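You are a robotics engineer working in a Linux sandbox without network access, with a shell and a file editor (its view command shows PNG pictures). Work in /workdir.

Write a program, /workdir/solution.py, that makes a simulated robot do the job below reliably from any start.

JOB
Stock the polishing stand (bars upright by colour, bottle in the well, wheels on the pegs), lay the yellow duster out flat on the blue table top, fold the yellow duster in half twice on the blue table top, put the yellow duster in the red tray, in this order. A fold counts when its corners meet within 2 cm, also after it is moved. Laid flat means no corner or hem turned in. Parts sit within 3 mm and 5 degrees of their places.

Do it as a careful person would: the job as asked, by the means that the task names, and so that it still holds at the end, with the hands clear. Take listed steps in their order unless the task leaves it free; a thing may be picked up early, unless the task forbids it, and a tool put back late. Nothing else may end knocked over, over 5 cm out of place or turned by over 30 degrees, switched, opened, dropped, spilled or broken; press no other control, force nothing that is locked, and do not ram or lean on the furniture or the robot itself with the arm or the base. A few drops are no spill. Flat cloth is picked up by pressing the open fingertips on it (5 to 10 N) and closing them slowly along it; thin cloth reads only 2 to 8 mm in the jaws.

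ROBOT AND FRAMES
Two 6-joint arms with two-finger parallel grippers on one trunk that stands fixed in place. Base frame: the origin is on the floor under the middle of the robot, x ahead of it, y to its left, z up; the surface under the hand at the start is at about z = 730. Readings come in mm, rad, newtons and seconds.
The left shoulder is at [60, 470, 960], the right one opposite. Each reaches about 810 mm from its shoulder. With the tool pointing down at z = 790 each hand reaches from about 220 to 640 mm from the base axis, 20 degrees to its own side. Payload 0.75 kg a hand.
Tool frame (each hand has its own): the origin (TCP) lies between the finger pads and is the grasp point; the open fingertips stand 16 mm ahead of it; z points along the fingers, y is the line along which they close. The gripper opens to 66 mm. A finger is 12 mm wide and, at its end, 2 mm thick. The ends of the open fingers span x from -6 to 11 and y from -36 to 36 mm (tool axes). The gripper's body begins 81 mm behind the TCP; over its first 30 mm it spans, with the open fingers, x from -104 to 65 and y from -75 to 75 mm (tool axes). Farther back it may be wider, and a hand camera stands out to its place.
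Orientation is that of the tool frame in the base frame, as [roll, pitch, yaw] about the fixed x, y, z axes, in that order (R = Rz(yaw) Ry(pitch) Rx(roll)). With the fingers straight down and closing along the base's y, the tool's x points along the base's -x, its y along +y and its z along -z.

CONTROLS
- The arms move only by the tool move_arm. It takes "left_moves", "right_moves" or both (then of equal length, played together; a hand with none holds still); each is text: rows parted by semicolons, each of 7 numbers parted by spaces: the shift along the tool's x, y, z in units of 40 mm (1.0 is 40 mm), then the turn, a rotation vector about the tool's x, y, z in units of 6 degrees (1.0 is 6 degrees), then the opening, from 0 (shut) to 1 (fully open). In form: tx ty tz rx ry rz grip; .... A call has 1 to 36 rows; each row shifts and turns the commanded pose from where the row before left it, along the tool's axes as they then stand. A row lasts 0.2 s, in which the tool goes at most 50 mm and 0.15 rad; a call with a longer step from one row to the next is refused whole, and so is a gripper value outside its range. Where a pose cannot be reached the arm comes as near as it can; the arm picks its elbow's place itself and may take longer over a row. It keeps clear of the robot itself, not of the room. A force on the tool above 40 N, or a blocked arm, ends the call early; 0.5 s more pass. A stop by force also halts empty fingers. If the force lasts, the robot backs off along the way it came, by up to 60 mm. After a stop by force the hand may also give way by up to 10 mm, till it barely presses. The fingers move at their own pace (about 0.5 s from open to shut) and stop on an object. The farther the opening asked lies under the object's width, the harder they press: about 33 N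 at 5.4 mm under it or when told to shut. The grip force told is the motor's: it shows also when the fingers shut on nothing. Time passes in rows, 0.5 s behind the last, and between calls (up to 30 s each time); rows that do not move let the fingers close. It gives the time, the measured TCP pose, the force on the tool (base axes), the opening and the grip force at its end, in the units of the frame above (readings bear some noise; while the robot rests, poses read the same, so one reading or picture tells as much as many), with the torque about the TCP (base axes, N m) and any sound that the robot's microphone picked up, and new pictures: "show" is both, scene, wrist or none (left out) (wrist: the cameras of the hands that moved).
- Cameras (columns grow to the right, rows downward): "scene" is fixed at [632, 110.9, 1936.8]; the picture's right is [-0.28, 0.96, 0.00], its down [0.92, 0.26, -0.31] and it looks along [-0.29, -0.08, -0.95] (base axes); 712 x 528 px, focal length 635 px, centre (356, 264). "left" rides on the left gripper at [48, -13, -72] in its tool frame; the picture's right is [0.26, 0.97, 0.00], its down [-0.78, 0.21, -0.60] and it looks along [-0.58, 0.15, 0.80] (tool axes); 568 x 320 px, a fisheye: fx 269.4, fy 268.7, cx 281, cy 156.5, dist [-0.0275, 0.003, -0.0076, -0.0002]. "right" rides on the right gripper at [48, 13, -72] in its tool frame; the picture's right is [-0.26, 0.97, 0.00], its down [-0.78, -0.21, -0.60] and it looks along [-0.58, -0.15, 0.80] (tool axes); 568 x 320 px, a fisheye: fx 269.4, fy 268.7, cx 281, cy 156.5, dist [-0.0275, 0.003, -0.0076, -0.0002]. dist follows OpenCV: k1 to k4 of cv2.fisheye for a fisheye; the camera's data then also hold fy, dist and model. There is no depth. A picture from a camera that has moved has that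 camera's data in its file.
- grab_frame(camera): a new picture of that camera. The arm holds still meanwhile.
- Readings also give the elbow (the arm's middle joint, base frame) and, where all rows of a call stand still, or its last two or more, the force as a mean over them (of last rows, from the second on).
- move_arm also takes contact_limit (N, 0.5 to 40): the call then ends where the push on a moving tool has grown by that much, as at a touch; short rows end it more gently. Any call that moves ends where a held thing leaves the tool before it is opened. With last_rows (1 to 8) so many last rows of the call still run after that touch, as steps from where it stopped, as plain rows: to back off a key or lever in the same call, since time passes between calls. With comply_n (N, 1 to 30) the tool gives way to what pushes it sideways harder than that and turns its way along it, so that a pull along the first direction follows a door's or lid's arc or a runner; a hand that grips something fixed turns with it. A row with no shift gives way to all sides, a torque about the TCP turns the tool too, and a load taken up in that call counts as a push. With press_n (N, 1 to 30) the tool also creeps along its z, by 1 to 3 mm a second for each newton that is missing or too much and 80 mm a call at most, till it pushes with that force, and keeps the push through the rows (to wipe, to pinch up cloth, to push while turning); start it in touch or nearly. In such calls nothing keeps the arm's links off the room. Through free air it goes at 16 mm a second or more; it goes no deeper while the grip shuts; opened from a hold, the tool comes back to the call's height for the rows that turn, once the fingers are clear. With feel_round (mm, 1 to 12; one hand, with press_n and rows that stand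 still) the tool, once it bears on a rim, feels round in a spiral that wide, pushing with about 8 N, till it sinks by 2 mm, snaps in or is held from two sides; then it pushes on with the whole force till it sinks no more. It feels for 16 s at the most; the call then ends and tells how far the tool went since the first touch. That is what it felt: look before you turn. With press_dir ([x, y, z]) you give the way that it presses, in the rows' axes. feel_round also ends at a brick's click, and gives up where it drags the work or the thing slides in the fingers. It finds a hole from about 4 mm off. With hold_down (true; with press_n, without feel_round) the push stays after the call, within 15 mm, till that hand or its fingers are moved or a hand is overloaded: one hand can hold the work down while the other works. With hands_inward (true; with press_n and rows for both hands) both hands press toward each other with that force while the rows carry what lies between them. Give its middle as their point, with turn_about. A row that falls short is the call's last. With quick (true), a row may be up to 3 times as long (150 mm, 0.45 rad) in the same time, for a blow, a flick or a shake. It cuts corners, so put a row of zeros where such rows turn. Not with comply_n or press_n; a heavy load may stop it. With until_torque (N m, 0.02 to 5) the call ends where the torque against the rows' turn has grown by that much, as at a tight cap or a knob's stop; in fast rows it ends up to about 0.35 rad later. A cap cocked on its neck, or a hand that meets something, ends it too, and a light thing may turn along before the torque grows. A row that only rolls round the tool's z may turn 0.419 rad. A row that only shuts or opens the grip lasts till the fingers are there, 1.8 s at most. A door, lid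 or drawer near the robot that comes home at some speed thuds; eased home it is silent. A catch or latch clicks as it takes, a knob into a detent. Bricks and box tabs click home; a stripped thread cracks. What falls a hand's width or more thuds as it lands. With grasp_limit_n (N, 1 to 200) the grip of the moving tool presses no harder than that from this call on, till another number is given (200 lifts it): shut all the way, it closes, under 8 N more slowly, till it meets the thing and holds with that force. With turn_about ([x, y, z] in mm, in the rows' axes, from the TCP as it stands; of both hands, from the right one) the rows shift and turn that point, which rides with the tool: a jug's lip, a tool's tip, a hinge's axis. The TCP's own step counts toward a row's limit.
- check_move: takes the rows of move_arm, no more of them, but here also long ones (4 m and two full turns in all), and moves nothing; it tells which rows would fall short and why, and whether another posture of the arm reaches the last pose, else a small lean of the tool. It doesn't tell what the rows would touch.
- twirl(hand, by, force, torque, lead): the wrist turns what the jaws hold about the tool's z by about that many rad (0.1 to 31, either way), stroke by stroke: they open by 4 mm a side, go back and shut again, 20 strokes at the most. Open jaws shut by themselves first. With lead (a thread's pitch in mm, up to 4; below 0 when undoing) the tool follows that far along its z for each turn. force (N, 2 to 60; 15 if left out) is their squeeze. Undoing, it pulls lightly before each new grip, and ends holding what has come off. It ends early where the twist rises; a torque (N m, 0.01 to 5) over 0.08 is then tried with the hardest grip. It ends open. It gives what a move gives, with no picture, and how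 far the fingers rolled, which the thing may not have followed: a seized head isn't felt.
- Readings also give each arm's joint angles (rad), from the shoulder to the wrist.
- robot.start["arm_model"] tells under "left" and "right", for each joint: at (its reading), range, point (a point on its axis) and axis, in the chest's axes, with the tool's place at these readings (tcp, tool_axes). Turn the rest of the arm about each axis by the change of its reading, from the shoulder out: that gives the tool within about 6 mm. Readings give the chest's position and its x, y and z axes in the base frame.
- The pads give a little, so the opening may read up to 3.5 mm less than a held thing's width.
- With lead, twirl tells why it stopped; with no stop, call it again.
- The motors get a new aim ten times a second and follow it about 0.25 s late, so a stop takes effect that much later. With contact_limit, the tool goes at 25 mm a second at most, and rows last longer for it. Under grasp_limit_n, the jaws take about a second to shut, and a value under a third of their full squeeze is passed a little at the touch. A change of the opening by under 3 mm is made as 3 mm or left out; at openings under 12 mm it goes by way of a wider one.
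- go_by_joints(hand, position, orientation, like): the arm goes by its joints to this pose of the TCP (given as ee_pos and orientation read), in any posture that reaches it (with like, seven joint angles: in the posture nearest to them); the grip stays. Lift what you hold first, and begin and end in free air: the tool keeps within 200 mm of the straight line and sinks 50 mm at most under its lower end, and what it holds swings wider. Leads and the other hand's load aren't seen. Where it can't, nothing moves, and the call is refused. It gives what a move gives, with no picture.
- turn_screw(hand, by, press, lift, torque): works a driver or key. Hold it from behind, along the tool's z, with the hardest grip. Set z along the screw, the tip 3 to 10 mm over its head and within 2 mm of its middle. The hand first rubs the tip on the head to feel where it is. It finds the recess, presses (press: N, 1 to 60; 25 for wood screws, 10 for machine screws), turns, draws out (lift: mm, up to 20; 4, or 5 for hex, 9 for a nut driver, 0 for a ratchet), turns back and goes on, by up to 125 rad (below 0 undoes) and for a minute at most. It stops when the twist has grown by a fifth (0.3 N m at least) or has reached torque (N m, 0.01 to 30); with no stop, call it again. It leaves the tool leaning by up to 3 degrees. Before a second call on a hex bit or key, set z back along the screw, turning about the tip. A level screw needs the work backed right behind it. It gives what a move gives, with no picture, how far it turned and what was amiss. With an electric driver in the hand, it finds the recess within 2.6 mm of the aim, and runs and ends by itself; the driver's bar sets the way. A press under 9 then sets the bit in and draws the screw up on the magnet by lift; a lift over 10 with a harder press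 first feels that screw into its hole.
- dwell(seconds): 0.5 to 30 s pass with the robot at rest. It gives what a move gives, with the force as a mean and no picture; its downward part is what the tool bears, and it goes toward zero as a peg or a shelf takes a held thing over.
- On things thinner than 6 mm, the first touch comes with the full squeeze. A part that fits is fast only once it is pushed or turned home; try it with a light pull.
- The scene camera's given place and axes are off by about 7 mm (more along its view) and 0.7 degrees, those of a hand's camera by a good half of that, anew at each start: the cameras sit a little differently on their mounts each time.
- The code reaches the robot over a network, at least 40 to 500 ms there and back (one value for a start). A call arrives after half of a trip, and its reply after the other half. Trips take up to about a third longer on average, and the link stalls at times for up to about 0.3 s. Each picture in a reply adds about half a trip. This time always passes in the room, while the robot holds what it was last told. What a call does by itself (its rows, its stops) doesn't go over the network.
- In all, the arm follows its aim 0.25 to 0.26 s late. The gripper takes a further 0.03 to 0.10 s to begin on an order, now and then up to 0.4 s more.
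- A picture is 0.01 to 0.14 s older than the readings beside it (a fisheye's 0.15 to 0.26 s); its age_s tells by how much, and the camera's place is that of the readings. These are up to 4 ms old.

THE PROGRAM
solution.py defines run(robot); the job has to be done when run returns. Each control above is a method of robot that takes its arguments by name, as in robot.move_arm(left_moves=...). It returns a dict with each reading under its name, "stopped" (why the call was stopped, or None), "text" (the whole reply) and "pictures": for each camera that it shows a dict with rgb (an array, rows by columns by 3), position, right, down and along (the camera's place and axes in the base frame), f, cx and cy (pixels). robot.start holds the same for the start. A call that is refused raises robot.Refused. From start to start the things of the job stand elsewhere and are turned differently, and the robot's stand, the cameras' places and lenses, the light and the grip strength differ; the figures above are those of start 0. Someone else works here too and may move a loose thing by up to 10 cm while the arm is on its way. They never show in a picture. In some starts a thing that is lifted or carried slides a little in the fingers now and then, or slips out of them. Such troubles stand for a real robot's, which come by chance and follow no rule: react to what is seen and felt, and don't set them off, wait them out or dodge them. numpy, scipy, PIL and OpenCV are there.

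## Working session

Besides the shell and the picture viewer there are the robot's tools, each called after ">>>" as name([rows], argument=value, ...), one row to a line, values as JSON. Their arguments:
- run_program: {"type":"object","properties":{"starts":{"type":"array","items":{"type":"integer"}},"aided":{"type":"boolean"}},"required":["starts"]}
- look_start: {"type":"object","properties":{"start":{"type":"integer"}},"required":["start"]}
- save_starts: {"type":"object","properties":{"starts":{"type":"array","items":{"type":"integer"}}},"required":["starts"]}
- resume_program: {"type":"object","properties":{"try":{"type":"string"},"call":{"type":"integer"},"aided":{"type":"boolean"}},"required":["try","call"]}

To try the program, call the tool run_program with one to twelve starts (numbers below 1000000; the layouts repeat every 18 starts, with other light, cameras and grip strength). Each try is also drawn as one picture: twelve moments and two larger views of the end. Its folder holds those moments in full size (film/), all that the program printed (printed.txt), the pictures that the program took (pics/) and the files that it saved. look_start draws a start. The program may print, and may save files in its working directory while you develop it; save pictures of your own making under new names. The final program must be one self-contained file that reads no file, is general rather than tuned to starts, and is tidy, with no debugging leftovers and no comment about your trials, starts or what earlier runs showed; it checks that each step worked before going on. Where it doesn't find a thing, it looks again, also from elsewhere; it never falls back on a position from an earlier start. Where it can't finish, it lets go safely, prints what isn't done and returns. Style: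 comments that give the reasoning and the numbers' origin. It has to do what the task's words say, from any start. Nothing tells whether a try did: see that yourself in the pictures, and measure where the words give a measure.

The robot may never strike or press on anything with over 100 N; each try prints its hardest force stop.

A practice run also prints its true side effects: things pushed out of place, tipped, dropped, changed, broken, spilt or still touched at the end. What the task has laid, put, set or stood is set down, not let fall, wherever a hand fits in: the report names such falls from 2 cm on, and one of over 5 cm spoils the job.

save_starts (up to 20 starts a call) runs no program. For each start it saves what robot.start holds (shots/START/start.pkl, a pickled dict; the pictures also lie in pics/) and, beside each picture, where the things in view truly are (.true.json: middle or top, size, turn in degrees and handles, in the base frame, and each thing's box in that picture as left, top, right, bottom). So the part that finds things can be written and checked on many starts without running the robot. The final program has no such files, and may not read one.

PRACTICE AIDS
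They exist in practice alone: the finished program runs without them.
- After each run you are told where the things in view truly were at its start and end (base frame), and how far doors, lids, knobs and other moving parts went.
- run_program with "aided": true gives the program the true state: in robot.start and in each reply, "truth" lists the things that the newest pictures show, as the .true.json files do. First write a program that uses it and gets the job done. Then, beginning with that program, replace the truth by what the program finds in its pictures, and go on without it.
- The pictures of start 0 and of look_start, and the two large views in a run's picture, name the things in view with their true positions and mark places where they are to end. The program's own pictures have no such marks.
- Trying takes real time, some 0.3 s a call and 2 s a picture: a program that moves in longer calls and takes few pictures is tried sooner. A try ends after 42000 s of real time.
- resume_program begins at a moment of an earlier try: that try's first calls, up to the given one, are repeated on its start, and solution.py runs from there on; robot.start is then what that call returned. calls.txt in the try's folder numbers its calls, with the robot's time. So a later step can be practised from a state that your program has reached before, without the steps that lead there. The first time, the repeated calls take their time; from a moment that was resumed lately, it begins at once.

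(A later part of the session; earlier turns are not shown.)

```bash
cd /workdir && cat src/55_cloth.py src/60_hands.py
```

```text
# ---------------------------------------------------------------- seeing the duster

SIDE = 292.0                            # of the square duster, measured in pictures of it lying flat
STEP = 2.0
BLUNT = 10.0                            # a corner that stays so far inside the square is turned in
SHORTEST_HEM = 85.0                     # on less there is no room for both hands


def cross(a, b):
    return a[..., 0] * b[..., 1] - a[..., 1] * b[..., 0]


def meeting(first, second):
    """Where two lines, a point and a direction each, cross."""
    (a, u), (b, v) = first, second
    return a + u * cross(b - a, v) / (cross(u, v) + 1e-9)


class Corner:
    """A point of the outline with the directions of the two borders that leave it."""

    def __init__(self, point, legs, bow, view):
        self.point, self.legs = point, legs
        self.inward = unit(legs[0] + legs[1])
        self.angle = np.arccos(np.clip(legs[0] @ legs[1], -1, 1))
        # How unlike the duster's own corner it is, whose hems run straight and at a right angle: 1 to 2 for those.
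        self.doubt = abs(self.angle - np.pi / 2) / (10 * DEG) + bow / 2
        # Folds make corners too, but mostly blunt ones, and their bulges are unevenly lit.
        grid = np.array([(a, b, 1) for a in range(5, 50, 3) for b in range(5, 50, 3) if a + b < 62], float)
        shade = np.log(view.colours(view.project(grid @ [[*legs[0], 0], [*legs[1], 0], at(point, 2)]), 0.5)[:, :2].mean(1) + 4)
        uneven = np.std(shade - grid @ np.linalg.lstsq(grid, shade, rcond=None)[0])
        self.chance = 1 / (1 + np.exp(max(0.0, self.angle - np.pi / 2) / (10 * DEG)) * (uneven / 0.06) ** 1.6)

    @property
    def clean(self):
        return self.doubt < 3.3

    def inside(self, depth):
        return self.point + depth * self.inward


class Hem:
    """A straight stretch of the outline from a corner on; a whole one ends at the next corner."""

    def __init__(self, start, end, side, whole, chance=1.0, doubt=0.0):
        self.start, self.end, self.whole, self.chance, self.doubt = start, end, whole, chance, doubt
        self.way, self.length = unit(end - start), norm(end - start)
        self.inward = side * left_of(self.way)


class Cloth:
    """The duster's outline on the table, counterclockwise, with a point every STEP mm."""

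    def __init__(self, view, blob, height):
        self.view = view
        contours = cv2.findContours(blob.astype(np.uint8), cv2.RETR_EXTERNAL, cv2.CHAIN_APPROX_NONE)[0]
        pixels = gaussian_filter1d(max(contours, key=len)[:, 0].astype(float), 1.0, axis=0, mode="wrap")
        pixels = self.on_edge(pixels)
        points = view.lift(pixels, height)[:, :2]
        if cross(points, np.roll(points, -1, 0)).sum() < 0:
            points = points[::-1]
        along = np.r_[0, np.cumsum(norm(points - np.roll(points, -1, 0)))]
        self.outline = np.array([np.interp(np.arange(0, along[-1], STEP), along[:-1], axis) for axis in points.T]).T
        self.area = cross(points, np.roll(points, -1, 0)).sum() / 2
        self.middle = view.lift(mask_pixels(blob).mean(0), height)[:2]
        pixels = view.project(np.c_[self.outline, np.full(len(self.outline), TABLE_Z + height)])
        columns, rows = np.rint(pixels).astype(int).T
        self.free = view.shows(pixels) & grown(view.clear, -3)[rows.clip(0, blob.shape[0] - 1),
                                                               columns.clip(0, blob.shape[1] - 1)]

    def on_edge(self, pixels):
        """Move border pixels to where the colour is half way from yellow to its surroundings."""
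        along = unit(np.roll(pixels, -2, 0) - np.roll(pixels, 2, 0))
        normals, offsets = np.c_[-along[:, 1], along[:, 0]], np.arange(-3, 3.1, 0.5)
        yellow = self.view.colours(pixels[:, None] + offsets[:, None] * normals[:, None]) @ (1.0, 0.3, -1.0)
        change = np.diff(yellow, axis=1) ** 2
        shift = change @ (offsets[1:] - 0.25) / (change.sum(1) + 1e-6)
        return pixels + gaussian_filter1d(shift, 1.0, mode="wrap")[:, None] * normals

    def corners(self):
        """The outline's convex bends, sharpest first."""
        points, span = self.outline, int(30 / STEP)
        back, ahead = unit(np.roll(points, span, 0) - points), unit(np.roll(points, -span, 0) - points)
        angles = np.arctan2(cross(ahead, back), np.sum(ahead * back, 1)) % (2 * np.pi)
        found = []
        for k in np.argsort(angles):
            around = np.arange(k - span, k + span + 1) % len(points)
            if angles[k] > 140 * DEG or angles[around].min() < angles[k] or not self.free[around[5:-5]].all():
                continue
            lines, bow = [], 0.0
            for side in (1, -1):
                leg = (k + side * np.arange(int(8 / STEP), int(60 / STEP))) % len(points)
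                leg = points[leg[self.free[leg]]] if self.free[leg].sum() > 8 else points[leg]
                axes = np.linalg.svd(leg - leg.mean(0))[2]
                lines.append((leg.mean(0), axes[0] * np.sign(axes[0] @ (leg.mean(0) - points[k]))))
                bow = max(bow, np.abs((leg - leg.mean(0)) @ axes[1]).max())
            meet = meeting(*lines)
            blunt = norm(meet - points[k])
            found.append(Corner(meet if blunt < 8 else points[k], (lines[0][1], lines[1][1]), max(bow, blunt / 3), self.view))
        return found

    def hems(self):
        """The straight stretches of the outline that begin at a corner."""
        corners, found = [corner for corner in self.corners() if corner.doubt < 4.5], []
        for corner, side in itertools.product(corners, (1, -1)):
            first = np.argmin(norm(self.outline - corner.point))
            indices = (first + side * np.arange(int((SIDE + 24) / STEP))) % len(self.outline)
            run = self.outline[indices] - corner.point
            for k in range(len(run) - 1, int(SHORTEST_HEM / STEP), -1):
                way, length = unit(run[k]), norm(run[k])
                if (np.abs(cross(run[:k], way)).max() < 4 + length / 30 and way @ corner.legs[side < 0] > np.cos(20 * DEG)
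                        and length > SHORTEST_HEM and self.free[indices[:k]].mean() > 0.8):
                    partners = [other for other in corners if norm(other.point - corner.point - run[k]) < 28
                                and norm(other.point - corner.point) > SIDE - 30]
                    if not partners or partners[0].chance < corner.chance:
                        found.append(Hem(corner.point, corner.point + run[k], side, False, corner.chance, corner.doubt))
                    if partners and side > 0:
                        # A fold across the duster has two square corners as well, so a whole hem is less sure.
                        other = partners[0]
                        chance = np.sort([corner.chance, other.chance]) @ (0.3, 0.7) - 0.15
                        found.append(Hem(corner.point, other.point, side, True, chance, max(corner.doubt, other.doubt)))
                    break
        return found

    def rectangle(self):
        """Corners of the rectangle along whose sides most of the outline runs, counterclockwise."""
        points = self.outline[self.free]
        (x, y), size, angle = cv2.minAreaRect(points.astype(np.float32))

        def misses(v):
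            local = np.abs((points - v[:2]) @ rot_z(v[2])[:2, :2])
            return (local - v[3:]).max(1)

        v = least_squares(misses, [x, y, angle * DEG, size[0] / 2, size[1] / 2], loss="cauchy",
                          f_scale=2.0, x_scale=[1, 1, 0.01, 1, 1]).x
        return v[:2] + (v[3:] * [(1, 1), (-1, 1), (-1, -1), (1, -1)]) @ rot_z(v[2])[:2, :2].T

    def frame(self):
        """That rectangle's middle, the direction of its sides that point away from the robot, and its depth and width."""
        corners = self.rectangle()
        sides = np.roll(corners, -1, 0) - corners
        k = np.argmax(unit(sides)[:, 0])
        return corners.mean(0), unit(sides[k]), norm(sides[[k, k - 1]])

    def chord(self, point, way, half_width=12.0):
        """The middle and the length of the cloth's extent along `way` through a point."""
        offsets = self.outline - point
        along = offsets[np.abs(cross(offsets, way)) < half_width] @ way
        if not along.min(initial=0) < 0 < along.max(initial=0):
            raise Lost
        back, front = np.median(along[along < 0]), np.median(along[along > 0])
        return point + (back + front) / 2 * way, front - back

    def edge(self, point, way, half_width):
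        """Where that extent ends."""
        middle, length = self.chord(point, way, half_width)
        return middle + length / 2 * way

    def nearest(self, point):
        return self.outline[np.argmin(norm(self.outline - point))]

    def square(self):
        """Whether the whole square shows, its corners perhaps turned in."""
        return np.abs(sides_of(self.rectangle()) - SIDE).max() < 22

    def quad(self):
        """Where the hems would meet if they ran straight on at each corner of that rectangle."""
        corners, meets = self.rectangle(), []
        for k, corner in enumerate(corners):
            lines = []
            for other in corners[[k - 1, k - 3]]:
                way, offsets = unit(other - corner), self.outline - corner
                along, aside = offsets @ way, cross(way, offsets)
                near = (np.abs(aside) < 25) & (along > 30) & (along < 150)
                fit = least_squares(lambda v: v[0] + v[1] * along[near] / 100 - aside[near], [0, 0], loss="cauchy").x if near.any() else (0, 0)
                lines.append((corner + fit[0] * left_of(way), way + fit[1] / 100 * left_of(way)))
            meets.append(meeting(*lines))
        return np.array(meets)

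    def shortfalls(self):
        """How far the outline stays from each of those points."""
        return np.array([norm(self.outline - corner).min() for corner in self.quad()])

    def sides(self):
        """The hems of that square, less what is turned in at their ends."""
        corners, trims = self.quad(), [1.4 * short * (short > BLUNT) for short in self.shortfalls().clip(0, 35)]
        ways = unit(corners - np.roll(corners, 1, 0))
        return [Hem(corners[k - 1] + trims[k - 1] * ways[k], corners[k] - trims[k] * ways[k], 1, True,
                    1 - 0.6 * (trims[k - 1] > 0) - 0.6 * (trims[k] > 0)) for k in range(4)]

    def flat(self, blunt):
        return (self.area > 0.96 * SIDE ** 2 and np.abs(sides_of(self.rectangle()) - SIDE).max() < 14
                and sides_of(self.quad()).min() > SIDE - 24 and self.shortfalls().max() < blunt)

    def slack_corners(self):
        """The ends of the diagonals that ripples have shortened. The corners' roundness takes 8 mm of a taut one."""
        ends = np.array([self.nearest(corner) for corner in self.quad()])
        return ends[norm(ends - np.roll(ends, 2, 0)) < SIDE * 2 ** 0.5 - 13]

    def folded(self, length):
        """Whether the outline is a neat rectangle, half the duster's side by `length`. A fold's bend takes up to 5 mm,
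        and layers that miss each other by 2 cm add 1 cm or more."""
        size = np.sort(self.frame()[2])
        excess = size - (SIDE / 2, length)
        return -11 < excess.min() and excess.max() < 10 and self.area > 0.93 * size.prod() and self.shortfalls().max() < 18


def sides_of(corners):
    return norm(corners - np.roll(corners, -1, 0))


def cloth_in(view, height=2.0):
    """The duster as a picture shows it, taken to lie so high over the table; None if it doesn't show."""
    # The arms are known only roughly by their poses. Better, all that is neither duster nor table hides something.
    known, view.clear = view.clear, np.ones_like(view.clear)
    yellow, (u, v) = view.painted("yellow"), (view.chroma - view.reference).transpose(2, 0, 1)
    view.clear = known | grown(grown(yellow | (v - u > -0.2) & (view.light > 22), 2), -2)
    found = blobs(grown(grown(yellow, 2), -2), 300)
    return Cloth(view, found[0], height) if found else None
# ---------------------------------------------------------------- pinching and carrying cloth

PINCH = np.array([TIP_X, 0.0, TIP])     # where the fingertips meet, in the tool frame
SPAN = 36.0                             # the opening with which a pinch begins; from less the cloth slips out
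PRESS = 6.0                             # N; with the joints' friction the fingertips then press about 9
TILTS = np.arange(-24, 79, 3) * DEG
# Corner points of what the hand has within the box of its body: bracket, rails, camera, wrist and fingers.
HAND_SHAPE = np.vstack([box_points(-104, 0, -42, 42, -111, -81), box_points(-28, 28, -75, 75, -111, -81),
                        box_points(30, 72, -34, 34, -110, -61), box_points(-45, 45, -45, 45, -260, -140),
                        box_points(-2, 9, -20, 20, TIP, TIP)])


class Lost(Exception):
    """A hand did not get the duster, or no longer has it."""


def tips_at(point, heading, lean=0.0, pitch=0.0, roll=0.0):
    """A hand with its fingertips at a point, and the ridge in its jaws along `heading`. The fingers swing from
    straight down by `lean` along the ridge, which leaves the jaws level, and then by `pitch` to its left."""
    R = rot(pitch * rot_z(heading)[:, 0]) @ hand_turn(heading, lean) @ rot_z(-roll)
    return Pose(point - R @ PINCH, R)


def reaching(arm, point, heading, least=-np.inf, roll=0.0):
    """Such poses for each of the TILTS in the arm's plane, with no less lean than `least`."""
    off = bearing(arm, point) - heading
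    leans = np.maximum(least, np.arcsin(np.sin(TILTS) * np.cos(off)))
    pitches = np.arctan(np.tan(TILTS) * np.sin(off))
    return [tips_at(point, heading, lean, pitch, roll) for lean, pitch in zip(leans, pitches)]


def least_lean(apart):
    """Hands that face each other have to lean apart by so much, or their brackets meet."""
    return min(36 * DEG, (255 - apart) * 0.22 * DEG)


def tips(arm):
    return arm.pose(PINCH)


def holding(arm):
    return 0.8 < arm.width < 16         # empty jaws read 0, a pinch of the duster 2 and more


def closing(span, step):
    """Openings, one for each row, that shut the jaws slowly. They take no small steps under 12 mm."""
    return np.r_[np.linspace(span, 13, int(span / step) - 1)[1:], 0, 0]


def angle_of(way):
    return np.arctan2(way[1], way[0])


def left_of(way):
    return np.array([-way[1], way[0]])


def bearing(arm, point):
    """The heading from the shoulder to a point: leaning this way lengthens the reach most."""
    return angle_of(point[:2] - arm.shoulder[:2])


def skid(arm, point):
    """How far a hand slides outward as it presses there and its soft joints give: 5 mm at a reach of 650."""
    out = (point - arm.shoulder) * (1, 1, 0) / 650
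    return 5.5 * out * norm(out)


def heading_of(pose):
    """The heading that a hand has when it is set upright by the shortest turn."""
    axis = np.cross(pose.R[:, 2], -UP)
    return angle_of(-rot(unit(axis) * np.arctan2(norm(axis), -pose.R[2, 2])) @ pose.R[:, 0])


def hands_gaps(lefts, rights):
    """The gap between the hands for each pair of these poses: the widest slab that fits between them."""
    yaw = angle_of(lefts[0](PINCH) - rights[0](PINCH))
    normals = np.array([(rot_z(yaw + turn * DEG) @ rot_y(tilt * DEG))[:, 0]
                        for turn in (-30, 0, 30) for tilt in range(-45, 46, 15)]).T
    left, right = (np.array([pose(HAND_SHAPE) for pose in poses]) @ normals for poses in (lefts, rights))
    return (left.min(1)[:, None] - right.max(1)).max(2)


def forearm_gap(arm, pose, other):
    """How near the other hand, at its pose, is to the axis of this arm's forearm."""
    return norm(np.linspace(*arm.joints_at(arm.solve(pose)), 12)[:, None] - other(HAND_BODY)).min()


def paced(stations, speed):
    """One row of numbers for each row of a move through these stations."""
    lengths = np.r_[0, np.cumsum(norm(np.diff(stations, axis=0)) + 1e-3)]
    marks = lengths[-1] * np.r_[0, eased(lengths[-1] / speed)]
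    return np.array([np.interp(marks, lengths, column) for column in np.transpose(stations)]).T


def flinging(end, way, start, run, length):
    """The points, one for each row, at which the fingertips fling out what hangs `length` below them, and lay it down.

    Let straight down, its lower end would as likely turn under as not. So the hands go along `way` for half of its
    swing, from `start` to `run` beyond the `end`, and drop as it whips out ahead of them. Then they draw it back, slowly
    lest it slide on. The numbers are those that opened the worst curled ends in a model of a hanging chain.
    """
    low = 0.54 * length
    swing = [(start, length + 40), (0.47 * start + 0.53 * run, length + 22), (run, length + 40), (run - 32, min(length, low + 122))]
    drag = paced([(run - 46, low), (0.56 * (run - 46), 0.8 * low), (0.24 * (run - 46), 0.45 * low), (8, 24), (0, 9)], 28)
    return [at(end + step * way, height) for step, height in [*swing, *drag]]


class Pincher(Stocker):
    rolls = None                        # by how much each hand, as it pinched, was turned from facing the other

    def carried(self, arm, options, quick_rows):
        """A path through one of each row's poses: it tilts the hand as little and as smoothly as the reach and
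        the things around allow. The first row of `options` is where the hand stands."""
        offs = np.array([rotvec(arm.pose.R @ pose.R.T) for pose in options[0]])
        first = np.argmin(norm(offs))
        columns, body = self.obstacles(), hand_points(8)
        change, calm_rows = np.abs(TILTS - TILTS[:, None]), len(options) - 1 - quick_rows
        totals, rows, choices, joints = 9 * change[first], [], [], []
        for k, poses in enumerate(options[1:], 1):
            askew = rot(offs[first] * max(0.0, 1 - k / max(12, 0.6 * calm_rows)))     # what the hand is turned otherwise goes out on the way
            rows.append([Pose(pose(PINCH) - askew @ pose.R @ PINCH, askew @ pose.R) for pose in poses])
            joints.append(np.array([arm.solve(pose) for pose in rows[-1]]))
            rooms = np.minimum(joints[-1] - arm.low, arm.high - joints[-1]).min(1)
            gaps = np.array([min(columns.clearance(pose(body)), pose(HAND_BODY)[:, 2].min() - TABLE_Z) for pose in rows[-1]])
            steps = change + 99 * (change > (7 if k <= calm_rows else 19) * DEG)
            if k > calm_rows:           # a joint turns 0.4 rad in a row; for more, the row lasts longer
                steps = steps + 20 * (np.abs(joints[-1][:, None] - joints[-2]).max(2) - 0.36).clip(0)
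            choices.append((totals + steps).argmin(1))
            totals = (totals + steps).min(1) + 0.3 * np.abs(TILTS) + 100 * (0.05 - rooms).clip(0) + 0.3 * (15 - gaps).clip(0)
            totals += (0.75 - joints[-1][:, 2]).clip(0)     # with the elbow bent less, under 2 cm of reach are left
        path, k = [], totals.argmin()
        for poses, choice in zip(rows[::-1], choices[::-1]):
            path.insert(0, poses[k])
            k = choice[k]
        gap, room = min(columns.clearance(pose(body)) for pose in path), min(arm.room(pose) for pose in path)  # dbg
        if gap < 8 or room < 0: note("CARRY TIGHT", arm.name, gap, room)  # dbg
        return path

    def carry(self, arm, points, heading=None, speed=22.0, fling=()):
        """Take the fingertips through the points, and then through those of a `fling`, one in each row.
        By the last of the former the hand is turned to `heading`, or else in line with the arm."""
        points = paced([tips(arm), *points], speed)
        near, far = bearing(arm, points[0]), bearing(arm, points[-1])
        headings = np.linspace(near + wrap(heading_of(arm.pose) - near),
                               far + (0.0 if heading is None else wrap(heading - far)), len(points))
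        rows = [*zip(points, headings), *((point, headings[-1]) for point in fling)]
        self.bear({arm: self.carried(arm, [reaching(arm, *row) for row in rows], len(fling))}, len(fling))

    def carry_both(self, middles, apart, speed=22.0, toe=0.0, fling=(), slope=0.0):
        """The same for the middle between both hands' fingertips. By the second point the hands are so far apart
        and side by side, the line between them rising to the left by the angle `slope`. With `toe` they turn
        the ends of what they hold away from the robot."""
        left, right = tips(self.left), tips(self.right)
        undone = np.maximum(0.0, 1 - np.arange(len(middles) + 1) / 2)
        yaws, spans = undone * wrap(angle_of(left - right) - np.pi / 2), apart + undone * (norm(left - right) - apart)
        slopes = slope + undone * (np.arcsin(unit(left - right)[2]) - slope)
        stations = [*paced(np.c_[[(left + right) / 2, *middles], 200 * yaws, slopes, spans], speed),     # a turn counts 200 mm a rad
                    *((*point, 0.0, slope, apart) for point in fling)]
        paths = {arm: self.carried(arm, [
            reaching(arm, (x, y, z) + side * span / 2 * rot_z(turn / 200) @ (0, np.cos(rise), np.sin(rise)), turn / 200 - side * np.pi / 2,
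                     least_lean(span), self.rolls[arm.name] - side * toe)
            for x, y, z, turn, rise, span in stations], len(fling))
            for arm, side in zip(self.arms, (1, -1))}
        gap = min(hands_gaps([a], [b]).min() for a, b in zip(*paths.values()))  # dbg
        if gap < 10: note("HANDS TIGHT", gap)  # dbg
        self.bear(paths, len(fling))

    def bear(self, paths, quick_rows=0):
        """Play paths, their last rows in a quick call, and make sure that the hands still hold."""
        count = len(next(iter(paths.values()))) - quick_rows
        for part, options in [(slice(count), {})] + [(slice(count, None), {"quick": True})] * (quick_rows > 0):
            if self.play({arm: path[part] for arm, path in paths.items()}, **options):
                raise Lost
            self.check_hold(*paths)

    def check_hold(self, *arms):
        if not all(holding(arm) for arm in arms):
            raise Lost

    def pinch_options(self, arm, spot, along, turns, span):
        """(cost, pose) for the ways to pinch at a spot, with the ridge turned from the direction `along` by
        one of `turns`. Upright and unturned is best."""
        columns, points, ahead = self.obstacles(), hand_points(span), bearing(arm, spot)
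        options = []
        for turn, flip in itertools.product(np.multiply(turns, DEG), (0, np.pi)):
            heading = angle_of(along) + turn + flip
            off = abs(wrap(heading - ahead))
            for lean in np.arange(-36, 37, 6) * DEG if off < 150 * DEG else ():
                pose = tips_at(at(spot, 0), heading, lean)
                if min(arm.room(pose), arm.room(hovering(pose, 75))) > 0.02:
                    gap = min(columns.clearance(pose(points)), columns.clearance(hovering(pose, 75)(points)))
                    if gap > 4:
                        options.append((1.5 * abs(lean) + lean ** 2 + abs(turn) + 0.25 * off - min(gap, 20) / 20, pose))
        return options

    def pinch_pose(self, arm, spot, along, turns=(0,), span=SPAN):
        """The best of those poses, or None."""
        options = self.pinch_options(arm, spot, along, turns, span)
        return min(options, key=lambda option: option[0], default=(0, None))[1]

    def best_pair(self, lefts, rights):
        """Of both hands' options, the cheapest pair (cost, left pose, right pose) that leaves room between the
        hands, and with which the wrists can turn till the hands are side by side; or None."""
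        if not lefts or not rights:
            return None
        turn = wrap(np.pi / 2 - angle_of(lefts[0][1](PINCH) - rights[0][1](PINCH)))
        costs = [np.array([cost + 99 * (abs(wrap(heading_of(pose) - bearing(arm, pose.p)) + turn) > 145 * DEG)
                           for cost, pose in options]) for arm, options in zip(self.arms, (lefts, rights))]
        lefts, rights = ([pose for _, pose in options] for options in (lefts, rights))
        totals = costs[0][:, None] + costs[1] + 99 * (hands_gaps(lefts, rights) < 15) + abs(turn) / 2
        for i, k in zip(*np.unravel_index(totals.argsort(axis=None), totals.shape)):
            if totals[i, k] > 50 or abs(turn) > 112 * DEG:
                return None
            # Closer than 65 mm the robot takes the arms to meet.
            if min(forearm_gap(self.left, lefts[i], rights[k]), forearm_gap(self.right, rights[k], lefts[i])) > 70:
                return totals[i, k], lefts[i], rights[k]
        return None

    def pinch_both(self, left, right, span=SPAN, together=False):
        """Pinch at both poses, the nearer one first, since the other arm reaches over it. Returns their distance.

        Closing `together`, both hands press before either draws the duster out of shape.
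        """
        facing = angle_of(left(PINCH) - right(PINCH))
        self.rolls = {"left": heading_of(left) - facing - np.pi, "right": heading_of(right) - facing}
        for arm, pose in sorted(zip(self.arms, (left, right)), key=lambda pair: pair[1].p[0]):
            if together:
                self.touch(arm, pose.moved(-skid(arm, pose.p)), span, PRESS)
            else:
                self.pinch(arm, pose, span)
        if together:
            # Meanwhile they draw apart a little, or the ridge between them would come out crooked.
            rows = {arm: [(side * 0.6 * rot_z(facing)[:, 0], np.zeros(3), width, arm.side) for width in closing(span, 5)]
                    for arm, side in zip(self.arms, (1, -1))}
            if self.send(rows, {"grasp_limit_n": 200}):
                self.hold_still({arm: 0 for arm in self.arms}, 2)       # the ridge shifting in the jaws can stop them
            note("pinched both", self.left.width, self.right.width)
            self.check_hold(*self.arms)
        return norm(tips(self.left) - tips(self.right))

    def touch(self, arm, pose, span, force):
        """Come down on the table at a pose, the fingers `span` apart."""
        if pose is None:
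            raise Lost
        self.fly(arm, hovering(pose, 75), opening=span)
        self.go(arm, hovering(pose, 18), speed=15)
        self.play({arm: [pose.raised(9)]})
        self.press(arm, force, 8)
        note("pressed", arm.name, tips(arm), arm.pose.p - pose.p, arm.force, "heading", heading_of(pose) / DEG, "lean", np.arccos(min(1, -pose.R[2, 2])) / DEG)

    def stroke(self, arm, path, widths, force):
        """Go through a path on the table while the fingertips keep pressing."""
        self.play({arm: path}, {arm: widths}, pressing=True, press_n=force, press_dir=list(arm.aim_R.T @ -UP), grasp_limit_n=200)

    def pinch(self, arm, pose, span=SPAN):
        """Press the open fingertips on the table at a pose and close them."""
        self.touch(arm, pose, span, PRESS)
        widths = closing(span, 6)
        self.stroke(arm, [arm.pose] * len(widths), widths, PRESS)
        note("pinched", arm.name, arm.pose.p - pose.p, arm.force, arm.width)
        self.check_hold(arm)

    def let_go(self, *arms):
        self.hold_still({arm: 24.0 for arm in arms}, 2)
        self.play({arm: line(arm.pose, hovering(arm.pose, FLIGHT), 15) for arm in arms})
```

```bash
cd /workdir && cat src/70_duster.py
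```

```text
# ---------------------------------------------------------------- spreading the duster
#
# The duster keeps a crease wherever it is bent back sharply. So a corner that may be turned in is never
# pinched, and the piece in the jaws, which can't turn over, always goes in front when the duster is laid.

X, Y = np.eye(2)
# A hem is pinched with one finger on the bare table, so that no strip is left over that could turn under.
HEM_DEPTH, HEM_END = SPAN / 2 - 3.5, 15.0
HANG = SIDE - 14                        # of the duster below two such pinches
TRAIL = SIDE * 2 ** 0.5 - 28            # and below one such pinch
LAYER = 2.5                             # the duster's thickness
LONG_GRIP = 185.0                       # hands farther apart than this lean little, and hold most of a hem
OPEN_SHARE = 0.72                       # a duster that covers more of its area can't be lying double
TOE = 15 * DEG                          # bows the hanging duster so that its lower corners point away from the robot


class Spreader(Pincher):
    true_hem = X                        # the direction from the hem that the last lay left free, into the duster
    moves_left = 90                     # it takes about ten to spread it, but luck varies widely

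    @property
    def lane(self):
        """From where to where along y the table is free between stand and tray."""
        return self.stand(box_points(*STAND_BOX))[:, 1].max(), self.tray(TRAY)[:, 1].min()

    @property
    def bed(self):
        """The middle of the duster's place: in that lane, as near as platform and table allow."""
        near = max(PLATFORM_X + 84, self.table.p[0] - TABLE_HALF[0] + 20)
        # The right arm runs out of reach when the table stands far to the left, so keep to the stand's side.
        return np.array([near + SIDE / 2, min(self.lane[0] + SIDE / 2 + 34, np.mean(self.lane))])

    @property
    def farthest(self):
        """How far ahead the fingertips may go, for the rails on the wall."""
        return self.table.p[0] + TABLE_HALF[0] - 46

    def duster(self, height=2.0):
        """The duster's outline in a new picture from above."""
        for _ in range(3):
            view = self.look()
            cloth = cloth_in(view, height)
            if cloth:
                self.find_tray(view)
                return cloth
        raise Lost

    def within_reach(self, middle, apart, toe=0.0):
        """Whether both hands, side by side, can hold the duster so far apart about this point."""
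        columns, body = self.obstacles(), hand_points(8)
        return all(any(arm.room(pose) > 0.08 and columns.clearance(pose(body)) > 10 and pose(HAND_BODY)[:, 2].min() > TABLE_Z + 15
                       for pose in reaching(arm, middle + side * apart / 2 * np.r_[Y, 0], -side * np.pi / 2,
                                            least_lean(apart), self.rolls[arm.name] - side * toe))
                   for arm, side in zip(self.arms, (1, -1)))

    def hem_grip(self, cloth, hem, exact, deeper=0.0, away=False):
        """Both hands' poses as far apart on a hem as they can get, or None. With the hands side by side the
        hem faces the robot, or else `away` from it. An `exact` grip has both corners with the ridges along the hem."""
        stations = [HEM_END, hem.length - HEM_END]
        if not exact:
            stations += [station for trim in (20, 45, 70) for station in (HEM_END + trim, hem.length - HEM_END - trim)
                         if hem.length - trim > LONG_GRIP + 2 * HEM_END]
        options, grips = {}, []
        for arm, station in itertools.product(self.arms, stations):
            at_corner = station < 30 or hem.whole and station > hem.length - 30
            spot = cloth.nearest(hem.start + station * hem.way) + (HEM_DEPTH + deeper) * hem.inward
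            turns = (-10, 0, 10) if exact else (-10, 0, 10, 80, 90, 100) if at_corner else (-20, -10, 0, 10, 20, 70, 90, 110)
            options[arm, station] = self.pinch_options(arm, spot, hem.way, turns, SPAN)
        for left, right in itertools.permutations(stations, 2):
            if (abs(left - right) > min(LONG_GRIP, hem.length - 2 * HEM_END - 1)
                    and (cross(hem.inward, hem.way) * (left - right) < 0) == away):
                pair = self.best_pair(options[self.left, left], options[self.right, right])
                if pair:
                    grips.append((pair[0] - abs(left - right) / 20, *pair[1:]))
        return min(grips, key=lambda grip: grip[0])[1:] if grips else None

    def take_hem(self, hem, grip):
        """Pinch a hem. Returns how far apart to hold the hands, the y for their middle that keeps the duster
        in its lane, and how long it hangs."""
        note("HEM", hem.start, hem.end, hem.chance, hem.doubt)
        apart = self.pinch_both(*grip) - 5
        spare = max(0.0, SIDE - 2 * HEM_END - apart)        # of the held hem, beyond the second hand
        corner_right = norm(tips(self.right)[:2] - hem.start) < hem.length / 2
        self.true_hem = X if spare > 0.8 * SIDE or hem.whole else Y if corner_right else -Y
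        return apart, self.bed[1] - spare * (0.45 if corner_right else 0.0), np.hypot(HANG, 0.7 * spare)

    def fling(self, points, apart, toe=0.0):
        """Lift what both hands hold to the first of the points, take it through the others and let go."""
        here, start = (tips(self.left) + tips(self.right))[:2] / 2, points[0]
        via = at((2 * here + start[:2]) / 3, 0.5 * (start[2] - TABLE_Z))
        self.carry_both([via, start - 45 * UP, start], apart, toe=toe, fling=points[1:])
        self.let_go(*self.arms)

    def lay_back(self, hem, grip):
        """Take the duster by a hem that faces the robot, and lay it on its place from the far edge to the near one."""
        apart, y, length = self.take_hem(hem, grip)
        end, toe = np.array([self.bed[0] - SIDE / 2 + 30, y]), TOE * (apart > LONG_GRIP)
        run = min(265.0, self.farthest - 70 - end[0])
        while run > 200 and not self.within_reach(at(end + run * X, length + 40), apart, toe):
            run -= 5
        note("run", run, apart)
        self.fling(flinging(end, X, run - 230, run, length), apart, toe)

    def lay_forward(self, hem, grip, away):
        """Take the duster by a hem and lay it so that the opposite hem lies before the robot.

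        If the held hem faces the robot, this turns the duster over, and that hem is laid back on top of it.
        """
        apart, y, length = self.take_hem(hem, grip)
        end = np.array([self.bed[0] + SIDE / 2, y])
        start = max(0.0, end[0] - self.farthest + 30)
        while start < 80 and not self.within_reach(at(end - start * X, length + 40), apart):
            start += 5
        points = flinging(end, -X, start, 205, length)
        limit = end[0] - (0 if away else 95)
        while len(points) > 5 and not (points[-1][0] <= limit and self.within_reach(points[-1], apart)
                                       and self.within_reach(at(points[-1], 14), apart) | (not away)):
            points.pop()
        x, height = points[-1][0], points[-1][2] - TABLE_Z
        rest = [(x, 14)] if away else [(x, 0.7 * height), (x - 20, 0.4 * height), (x - 55, 26), (x - 80, 13)]
        note("run", start, apart, x, height)
        if height > 14:
            points += list(paced([points[-1], *(at((x, y), height) for x, height in rest)], 24))[1:]
        self.true_hem = X
        self.fling(points, apart)

    def facing(self, cloth, hem):
        """The turn, and the place for the duster's middle, that bring a hem before both hands; or None."""
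        angle = -angle_of(hem.inward)
        outline, ends = ((points - cloth.middle) @ rot_z(angle)[:2, :2].T for points in (cloth.outline, np.array([hem.start, hem.end])))
        near = self.bed[0] - SIDE / 2 + 8 if hem.length > LONG_GRIP else PLATFORM_X + 135     # close hands lean apart
        goal = np.array([min(near - ends[0, 0], self.farthest + 10 - outline[:, 0].max()), self.lane[0] + 28 - outline[:, 1].min()])
        reach = norm(goal + ends - self.right.shoulder[:2]).min()
        fits = goal[1] + outline[:, 1].max() < self.lane[1] + 10 and reach < 665 and abs(angle) < 75 * DEG    # more crumples it
        return (angle, goal) if fits and (abs(angle) > 10 * DEG or norm(goal - cloth.middle) > 12) else None

    def slide(self, cloth, angle, goal):
        """Press both open fingertips on the duster's middle, and turn and shift it on the table."""
        arm, parts = self.left, eased(max(abs(angle) / 0.09, norm(goal - cloth.middle) / 8))
        heading = bearing(arm, (goal + cloth.middle) / 2) - angle / 2
        for lean in np.array([0, 9, -9, 18, -18, 27, 36]) * DEG:
            path = [tips_at(at(cloth.middle + part ** 2 * (goal - cloth.middle), 0), heading + part * angle, lean)
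                    for part in [0, *parts]]
            if min(arm.room(pose) for pose in [hovering(path[0], 75), *path]) > 0.02:
                break
        note("SLIDE", angle / DEG, cloth.middle, goal, lean / DEG)
        self.touch(arm, path[0], FULL_OPEN, 4)
        self.stroke(arm, [pose.raised(arm.pose.p[2] - path[0].p[2]) for pose in path[1:]], FULL_OPEN, 4)
        self.go(arm, hovering(arm.pose, FLIGHT), speed=15)
        self.true_hem = X

    def trail(self, cloth, deeper, repeats):
        """Hang the duster from one of its tips, which untangles it, and lay it out from there."""
        # It folds most easily along its threads, and those run with the hems.
        places = [(-corner.inward, [(corner.point + (HEM_END + deeper) * leg + (HEM_DEPTH + deeper) * unit(other - other @ leg * leg), leg)
                                    if corner.angle > 70 * DEG else (corner.inside(28 + deeper), leg)
                                    for leg, other in itertools.permutations(corner.legs)])
                  for corner in sorted(cloth.corners(), key=lambda corner: -corner.chance)]
        skip = max(0, repeats - 1) % 3          # taken by the same tip again, it falls the same way
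        places = places[skip:] + places[:skip]
        for arm, (out, spots) in itertools.product(self.arms, places + [(X, [(cloth.middle, X), (cloth.middle, Y)])]):
            options = [option for spot, way in spots for option in self.pinch_options(arm, spot, way, (-10, 0, 10), SPAN + deeper)]
            if options:
                break
        # The tip is to go in front, and the wrist has to be able to turn it there.
        turn = self.trail_course() - angle_of(out)
        pose = min(options, key=lambda option: option[0] + abs(wrap(heading_of(option[1]) + turn + 45 * DEG)), default=(0, None))[1]
        self.pinch(arm, pose, SPAN + deeper)
        if arm is self.left:
            self.lay_trail(-45 * DEG + np.clip(wrap(heading_of(pose) + turn + 45 * DEG), -0.8, 0.8))
        else:                           # only fetch it
            self.carry(arm, [tips(arm) + 380 * UP, at(self.bed - (60, 60), 380)])

    def trail_course(self):
        return max(42 * DEG, np.arccos(min(1.0, (self.farthest - 75 - PLATFORM_X - 130) / TRAIL)))

    def lay_trail(self, heading):
        """Lay what the left hand holds from the near right to the far left. What hangs lowest is always one of
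        the duster's own corners, and that comes to lie before both hands."""
        arm, way = self.left, rot_z(self.trail_course())[:2, 0]
        end = np.array([PLATFORM_X + 130, self.bed[1] - 145]) + TRAIL * way
        start, *points = flinging(end, -way, TRAIL - 240, TRAIL - 10, TRAIL + 15)
        self.carry(arm, [at(tips(arm), max(200, tips(arm)[2] - TABLE_Z)), start - 40 * UP, start], heading, fling=points)
        self.let_go(arm)
        self.true_hem = X

    def pinning(self, point, level, way, width, step):
        """The pose with one fingertip at a point and the other `width` away along `way`, lower by `step`.
        Without that step the hand has the axes `level`."""
        R = rot(np.arctan(step / max(width, 25)) * np.cross(UP, np.r_[way, 0])) @ level
        return Pose(point - R @ PINCH + R[:, 1] * np.sign(R[:2, 1] @ way) * width / 2, R)

    def unroll(self, spot, way, lead, thickness, turns=(0, -15, 15)):
        """Set the shut jaws down `lead` mm before a spot and slide them there. Then one fingertip pins the duster,
        and the other, a layer higher, strokes on along `way`."""
        options = [(*option, arm) for arm in self.arms
                   for option in self.pinch_options(arm, spot + 33 * way, left_of(way), turns, FULL_OPEN)]
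        for _, level, arm in sorted(options, key=lambda option: option[0]):
            along = unit(level.R[:2, 1]) * np.sign(level.R[:2, 1] @ way)
            pin = spot + 25 * (way - along)
            first, last = (self.pinning(at(point, thickness), level.R, along, 0, -LAYER) for point in (pin - lead * along, pin))
            if min(arm.room(first), arm.room(hovering(first, 75))) > 0.02:
                self.park(self.other(arm))
                self.fly(arm, hovering(first, 75), opening=0)
                self.go(arm, first.raised(4), last.raised(4), speed=10)
                self.press(arm, 4, 4 + thickness)
                pin, widths = tips(arm), np.linspace(13, FULL_OPEN, 11)
                self.stroke(arm, [self.pinning(pin, level.R, along, width, -LAYER) for width in widths], widths, 4)
                note("unroll", arm.name, pin - (0, 0, 730), tips(arm) - pin)
                self.go(arm, hovering(arm.pose, FLIGHT), speed=15)
                return
        note("unroll out of reach")

    def iron(self, cloth, corners):
        """Open corners that are turned onto the duster."""
        middle = cloth.quad().mean(0)
        for corner in corners:
            out, short = unit(corner - middle), norm(cloth.nearest(corner) - corner)
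            note("IRON", corner, short)
            # The corner's tip lies twice as far in as its fold.
            self.unroll(corner - (2 * short + 15) * out, out, 0, LAYER, range(-45, 46, 15))

    def stretch(self, cloth):
        """Draw out the ripples that would make a fold run askew: press near each slack corner and pull outward."""
        for corner in cloth.slack_corners():
            out = unit(corner - cloth.middle)
            options = [(*option, arm) for arm in self.arms
                       for option in self.pinch_options(arm, corner - 24 * out, out, range(-90, 90, 30), 0)]
            if options:
                _, end, arm = min(options, key=lambda option: option[0])
                self.park(self.other(arm))
                self.touch(arm, end.moved(np.r_[-18 * out, 0]), 0, 3)
                self.play({arm: [arm.pose.moved(arm.slack + np.r_[step * out, 0]) for step in (4, 9, 14, 18)]}, pressing=True)
                self.go(arm, arm.pose.raised(30), speed=6)      # slowly, since the soft arm springs back as it lifts
                self.let_go(arm)

    def put_down(self, arm):
        """Lay what one hand holds on the duster's place, clear of stand and tray, and let go."""
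        end = self.bed - (SIDE / 2 - 30, 95)
        try:
            if holding(arm) and tips(arm)[2] > TABLE_Z + 60:
                if arm is self.left:
                    return self.lay_trail(None)
                self.carry(arm, [at(end + step * X, height) for step, height in ((190, 300), (120, 220), (20, 60), (0, 12))],
                           heading_of(arm.pose))
        except Lost:
            pass
        self.let_go(arm)

    def release(self):
        """Put down whatever the hands hold, and take them out of the picture. The left has more reach and goes last."""
        if holding(self.left) and self.right.width < 16:
            self.let_go(self.right)
            self.park(self.right)
        for arm in sorted(self.arms, key=holding):
            if arm.width < 16:
                self.put_down(arm)
            self.park(arm)

    def likely_hems(self, cloth, last, sheet):
        """The hems worth pinching after the lay `last`, the most promising first."""
        opened = cloth.area > OPEN_SHARE * SIDE ** 2
        # Where that lay should have left a true hem, it may look less like one.
        trust = {"O": 0.6, "F": 0.6, "W": 0.2}.get(last, 0.0)
        # If the duster has come out short, the hem that was held is the one that lies turned in.
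        suspect = opened and last in ("W", "L") and not (sheet and cloth.frame()[2][0] > SIDE - 8)

        def merit(hem):
            place = -1 if suspect and hem.inward[0] > 0.7 else hem.inward @ (self.true_hem * (not suspect, 1))
            return 2 * place + 4 * hem.chance + 3 * hem.whole + min(hem.length, SIDE - 10) / 12 - max(hem.doubt, 2.5)

        # On an open duster any long hem is a better bet than to begin anew.
        hems = [hem for hem in (cloth.sides() if sheet else cloth.hems()) if opened and hem.length > LONG_GRIP
                or hem.chance + trust * (hem.inward @ self.true_hem > 0.5) > 0.58]
        return sorted(hems, key=merit, reverse=True)

    def next_move(self, cloth, done):
        """A letter for the move that the duster needs next, and that move. `done` has the letters so far:
        Trail, Walk along a part of a hem, Lay by a whole hem, Forward, Over, Iron, Rotate, Stretch, and ! where one failed."""
        failures, share = done[-6:].count("!"), cloth.area / SIDE ** 2
        lays = "".join(letter for letter in done.split("T")[-1] if letter in "WLFO")
        opened, turned, deeper = share > OPEN_SHARE, lays.endswith(("O", "F")), 3.0 * (failures % 3)
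        anew = "T", lambda: self.trail(cloth, 2 * deeper, done[len(done.rstrip("T!")):].count("T"))
        # A duster that lies double passes for a smaller one, and a lay by its corners only clamps the layers.
        doubled = lays.endswith("LL") and not opened
        if not (done or opened) or doubled or len(lays) + failures >= (14 if opened or turned else 7 if share > 0.6 else 4):
            return anew
        sheet = share > 0.85 and cloth.square()
        if (sheet or turned) and not done.endswith("I"):
            corners = [corner for corner, short in zip(cloth.quad(), cloth.shortfalls())
                       if BLUNT <= short < 45 and (sheet or corner[0] < cloth.middle[0])]
            if corners:
                return "I", lambda: self.iron(cloth, corners)
        # A corner that ironing hasn't opened is turned under. If a fling doesn't free it, it has to come on top.
        since = done.replace("O", "T").split("T")[-1]
        over = sheet and since.count("LI") + since.count("WI") > 1
        hems = self.likely_hems(cloth, lays[-1:], sheet)
        for hem in hems:
            for away, exact in itertools.product((False, True), (True, False) if hem.whole else (False,)):
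                if away and not (hem.whole or opened and hem.length > LONG_GRIP + 2 * HEM_END):
                    continue
                grip = self.hem_grip(cloth, hem, exact, deeper, away)
                if grip and (away or over):
                    return "F" if away else "O", lambda: self.lay_forward(hem, grip, away)
                if grip:
                    return "L" if hem.whole else "W", lambda: self.lay_back(hem, grip)
                if hem.whole and not exact and hem.inward[0] > 0.8 and not done.endswith("R") and self.facing(cloth, hem):
                    return "R", lambda: self.slide(cloth, *self.facing(cloth, hem))
        for hem in hems if "R" not in done[-2:] else ():
            if self.facing(cloth, hem):
                return "R", lambda: self.slide(cloth, *self.facing(cloth, hem))
        return anew

    def spread(self):
        """Lay the duster out flat. Returns its outline.

        Trailed, it shows a corner with a stretch of its hems. Held there and at a point of one hem, it hangs
        with that corner's other hem free, and so that shows whole when it is laid. By that it is laid out.
        """
        done = ""
        while self.moves_left > 0:
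            self.moves_left -= 1
            try:
                cloth = self.duster()
                cloth_truth(self, "SPREAD?")
                note("RECT", cloth.frame()[2], cloth.shortfalls(), cloth.area ** .5, [(round(float(k.doubt), 1), round(float(k.chance), 1)) for k in cloth.corners() if k.doubt < 4.5], [(round(h.length), h.whole) for h in cloth.hems()])
                self.done = done  # dbg
                checkpoint(self)
                # A corner that has been ironed open stands up a little, and so looks shorter.
                flat = cloth.flat(BLUNT + 4 * done.endswith(("I", "S")))
                if flat and (done.endswith("S") or not len(cloth.slack_corners())):
                    note("FLAT")
                    return cloth
                letter, move = ("S", lambda: self.stretch(cloth)) if flat else self.next_move(cloth, done)
                done += letter
                note("DOING", done)
                move()
            except Lost:
                done += "!"
                note("LOST", done, [l.split(", in ")[1] for l in traceback.format_exc().split("\n") if ", in " in l][1:])
            self.release()
        raise Failed("the duster could not be laid out flat")
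```

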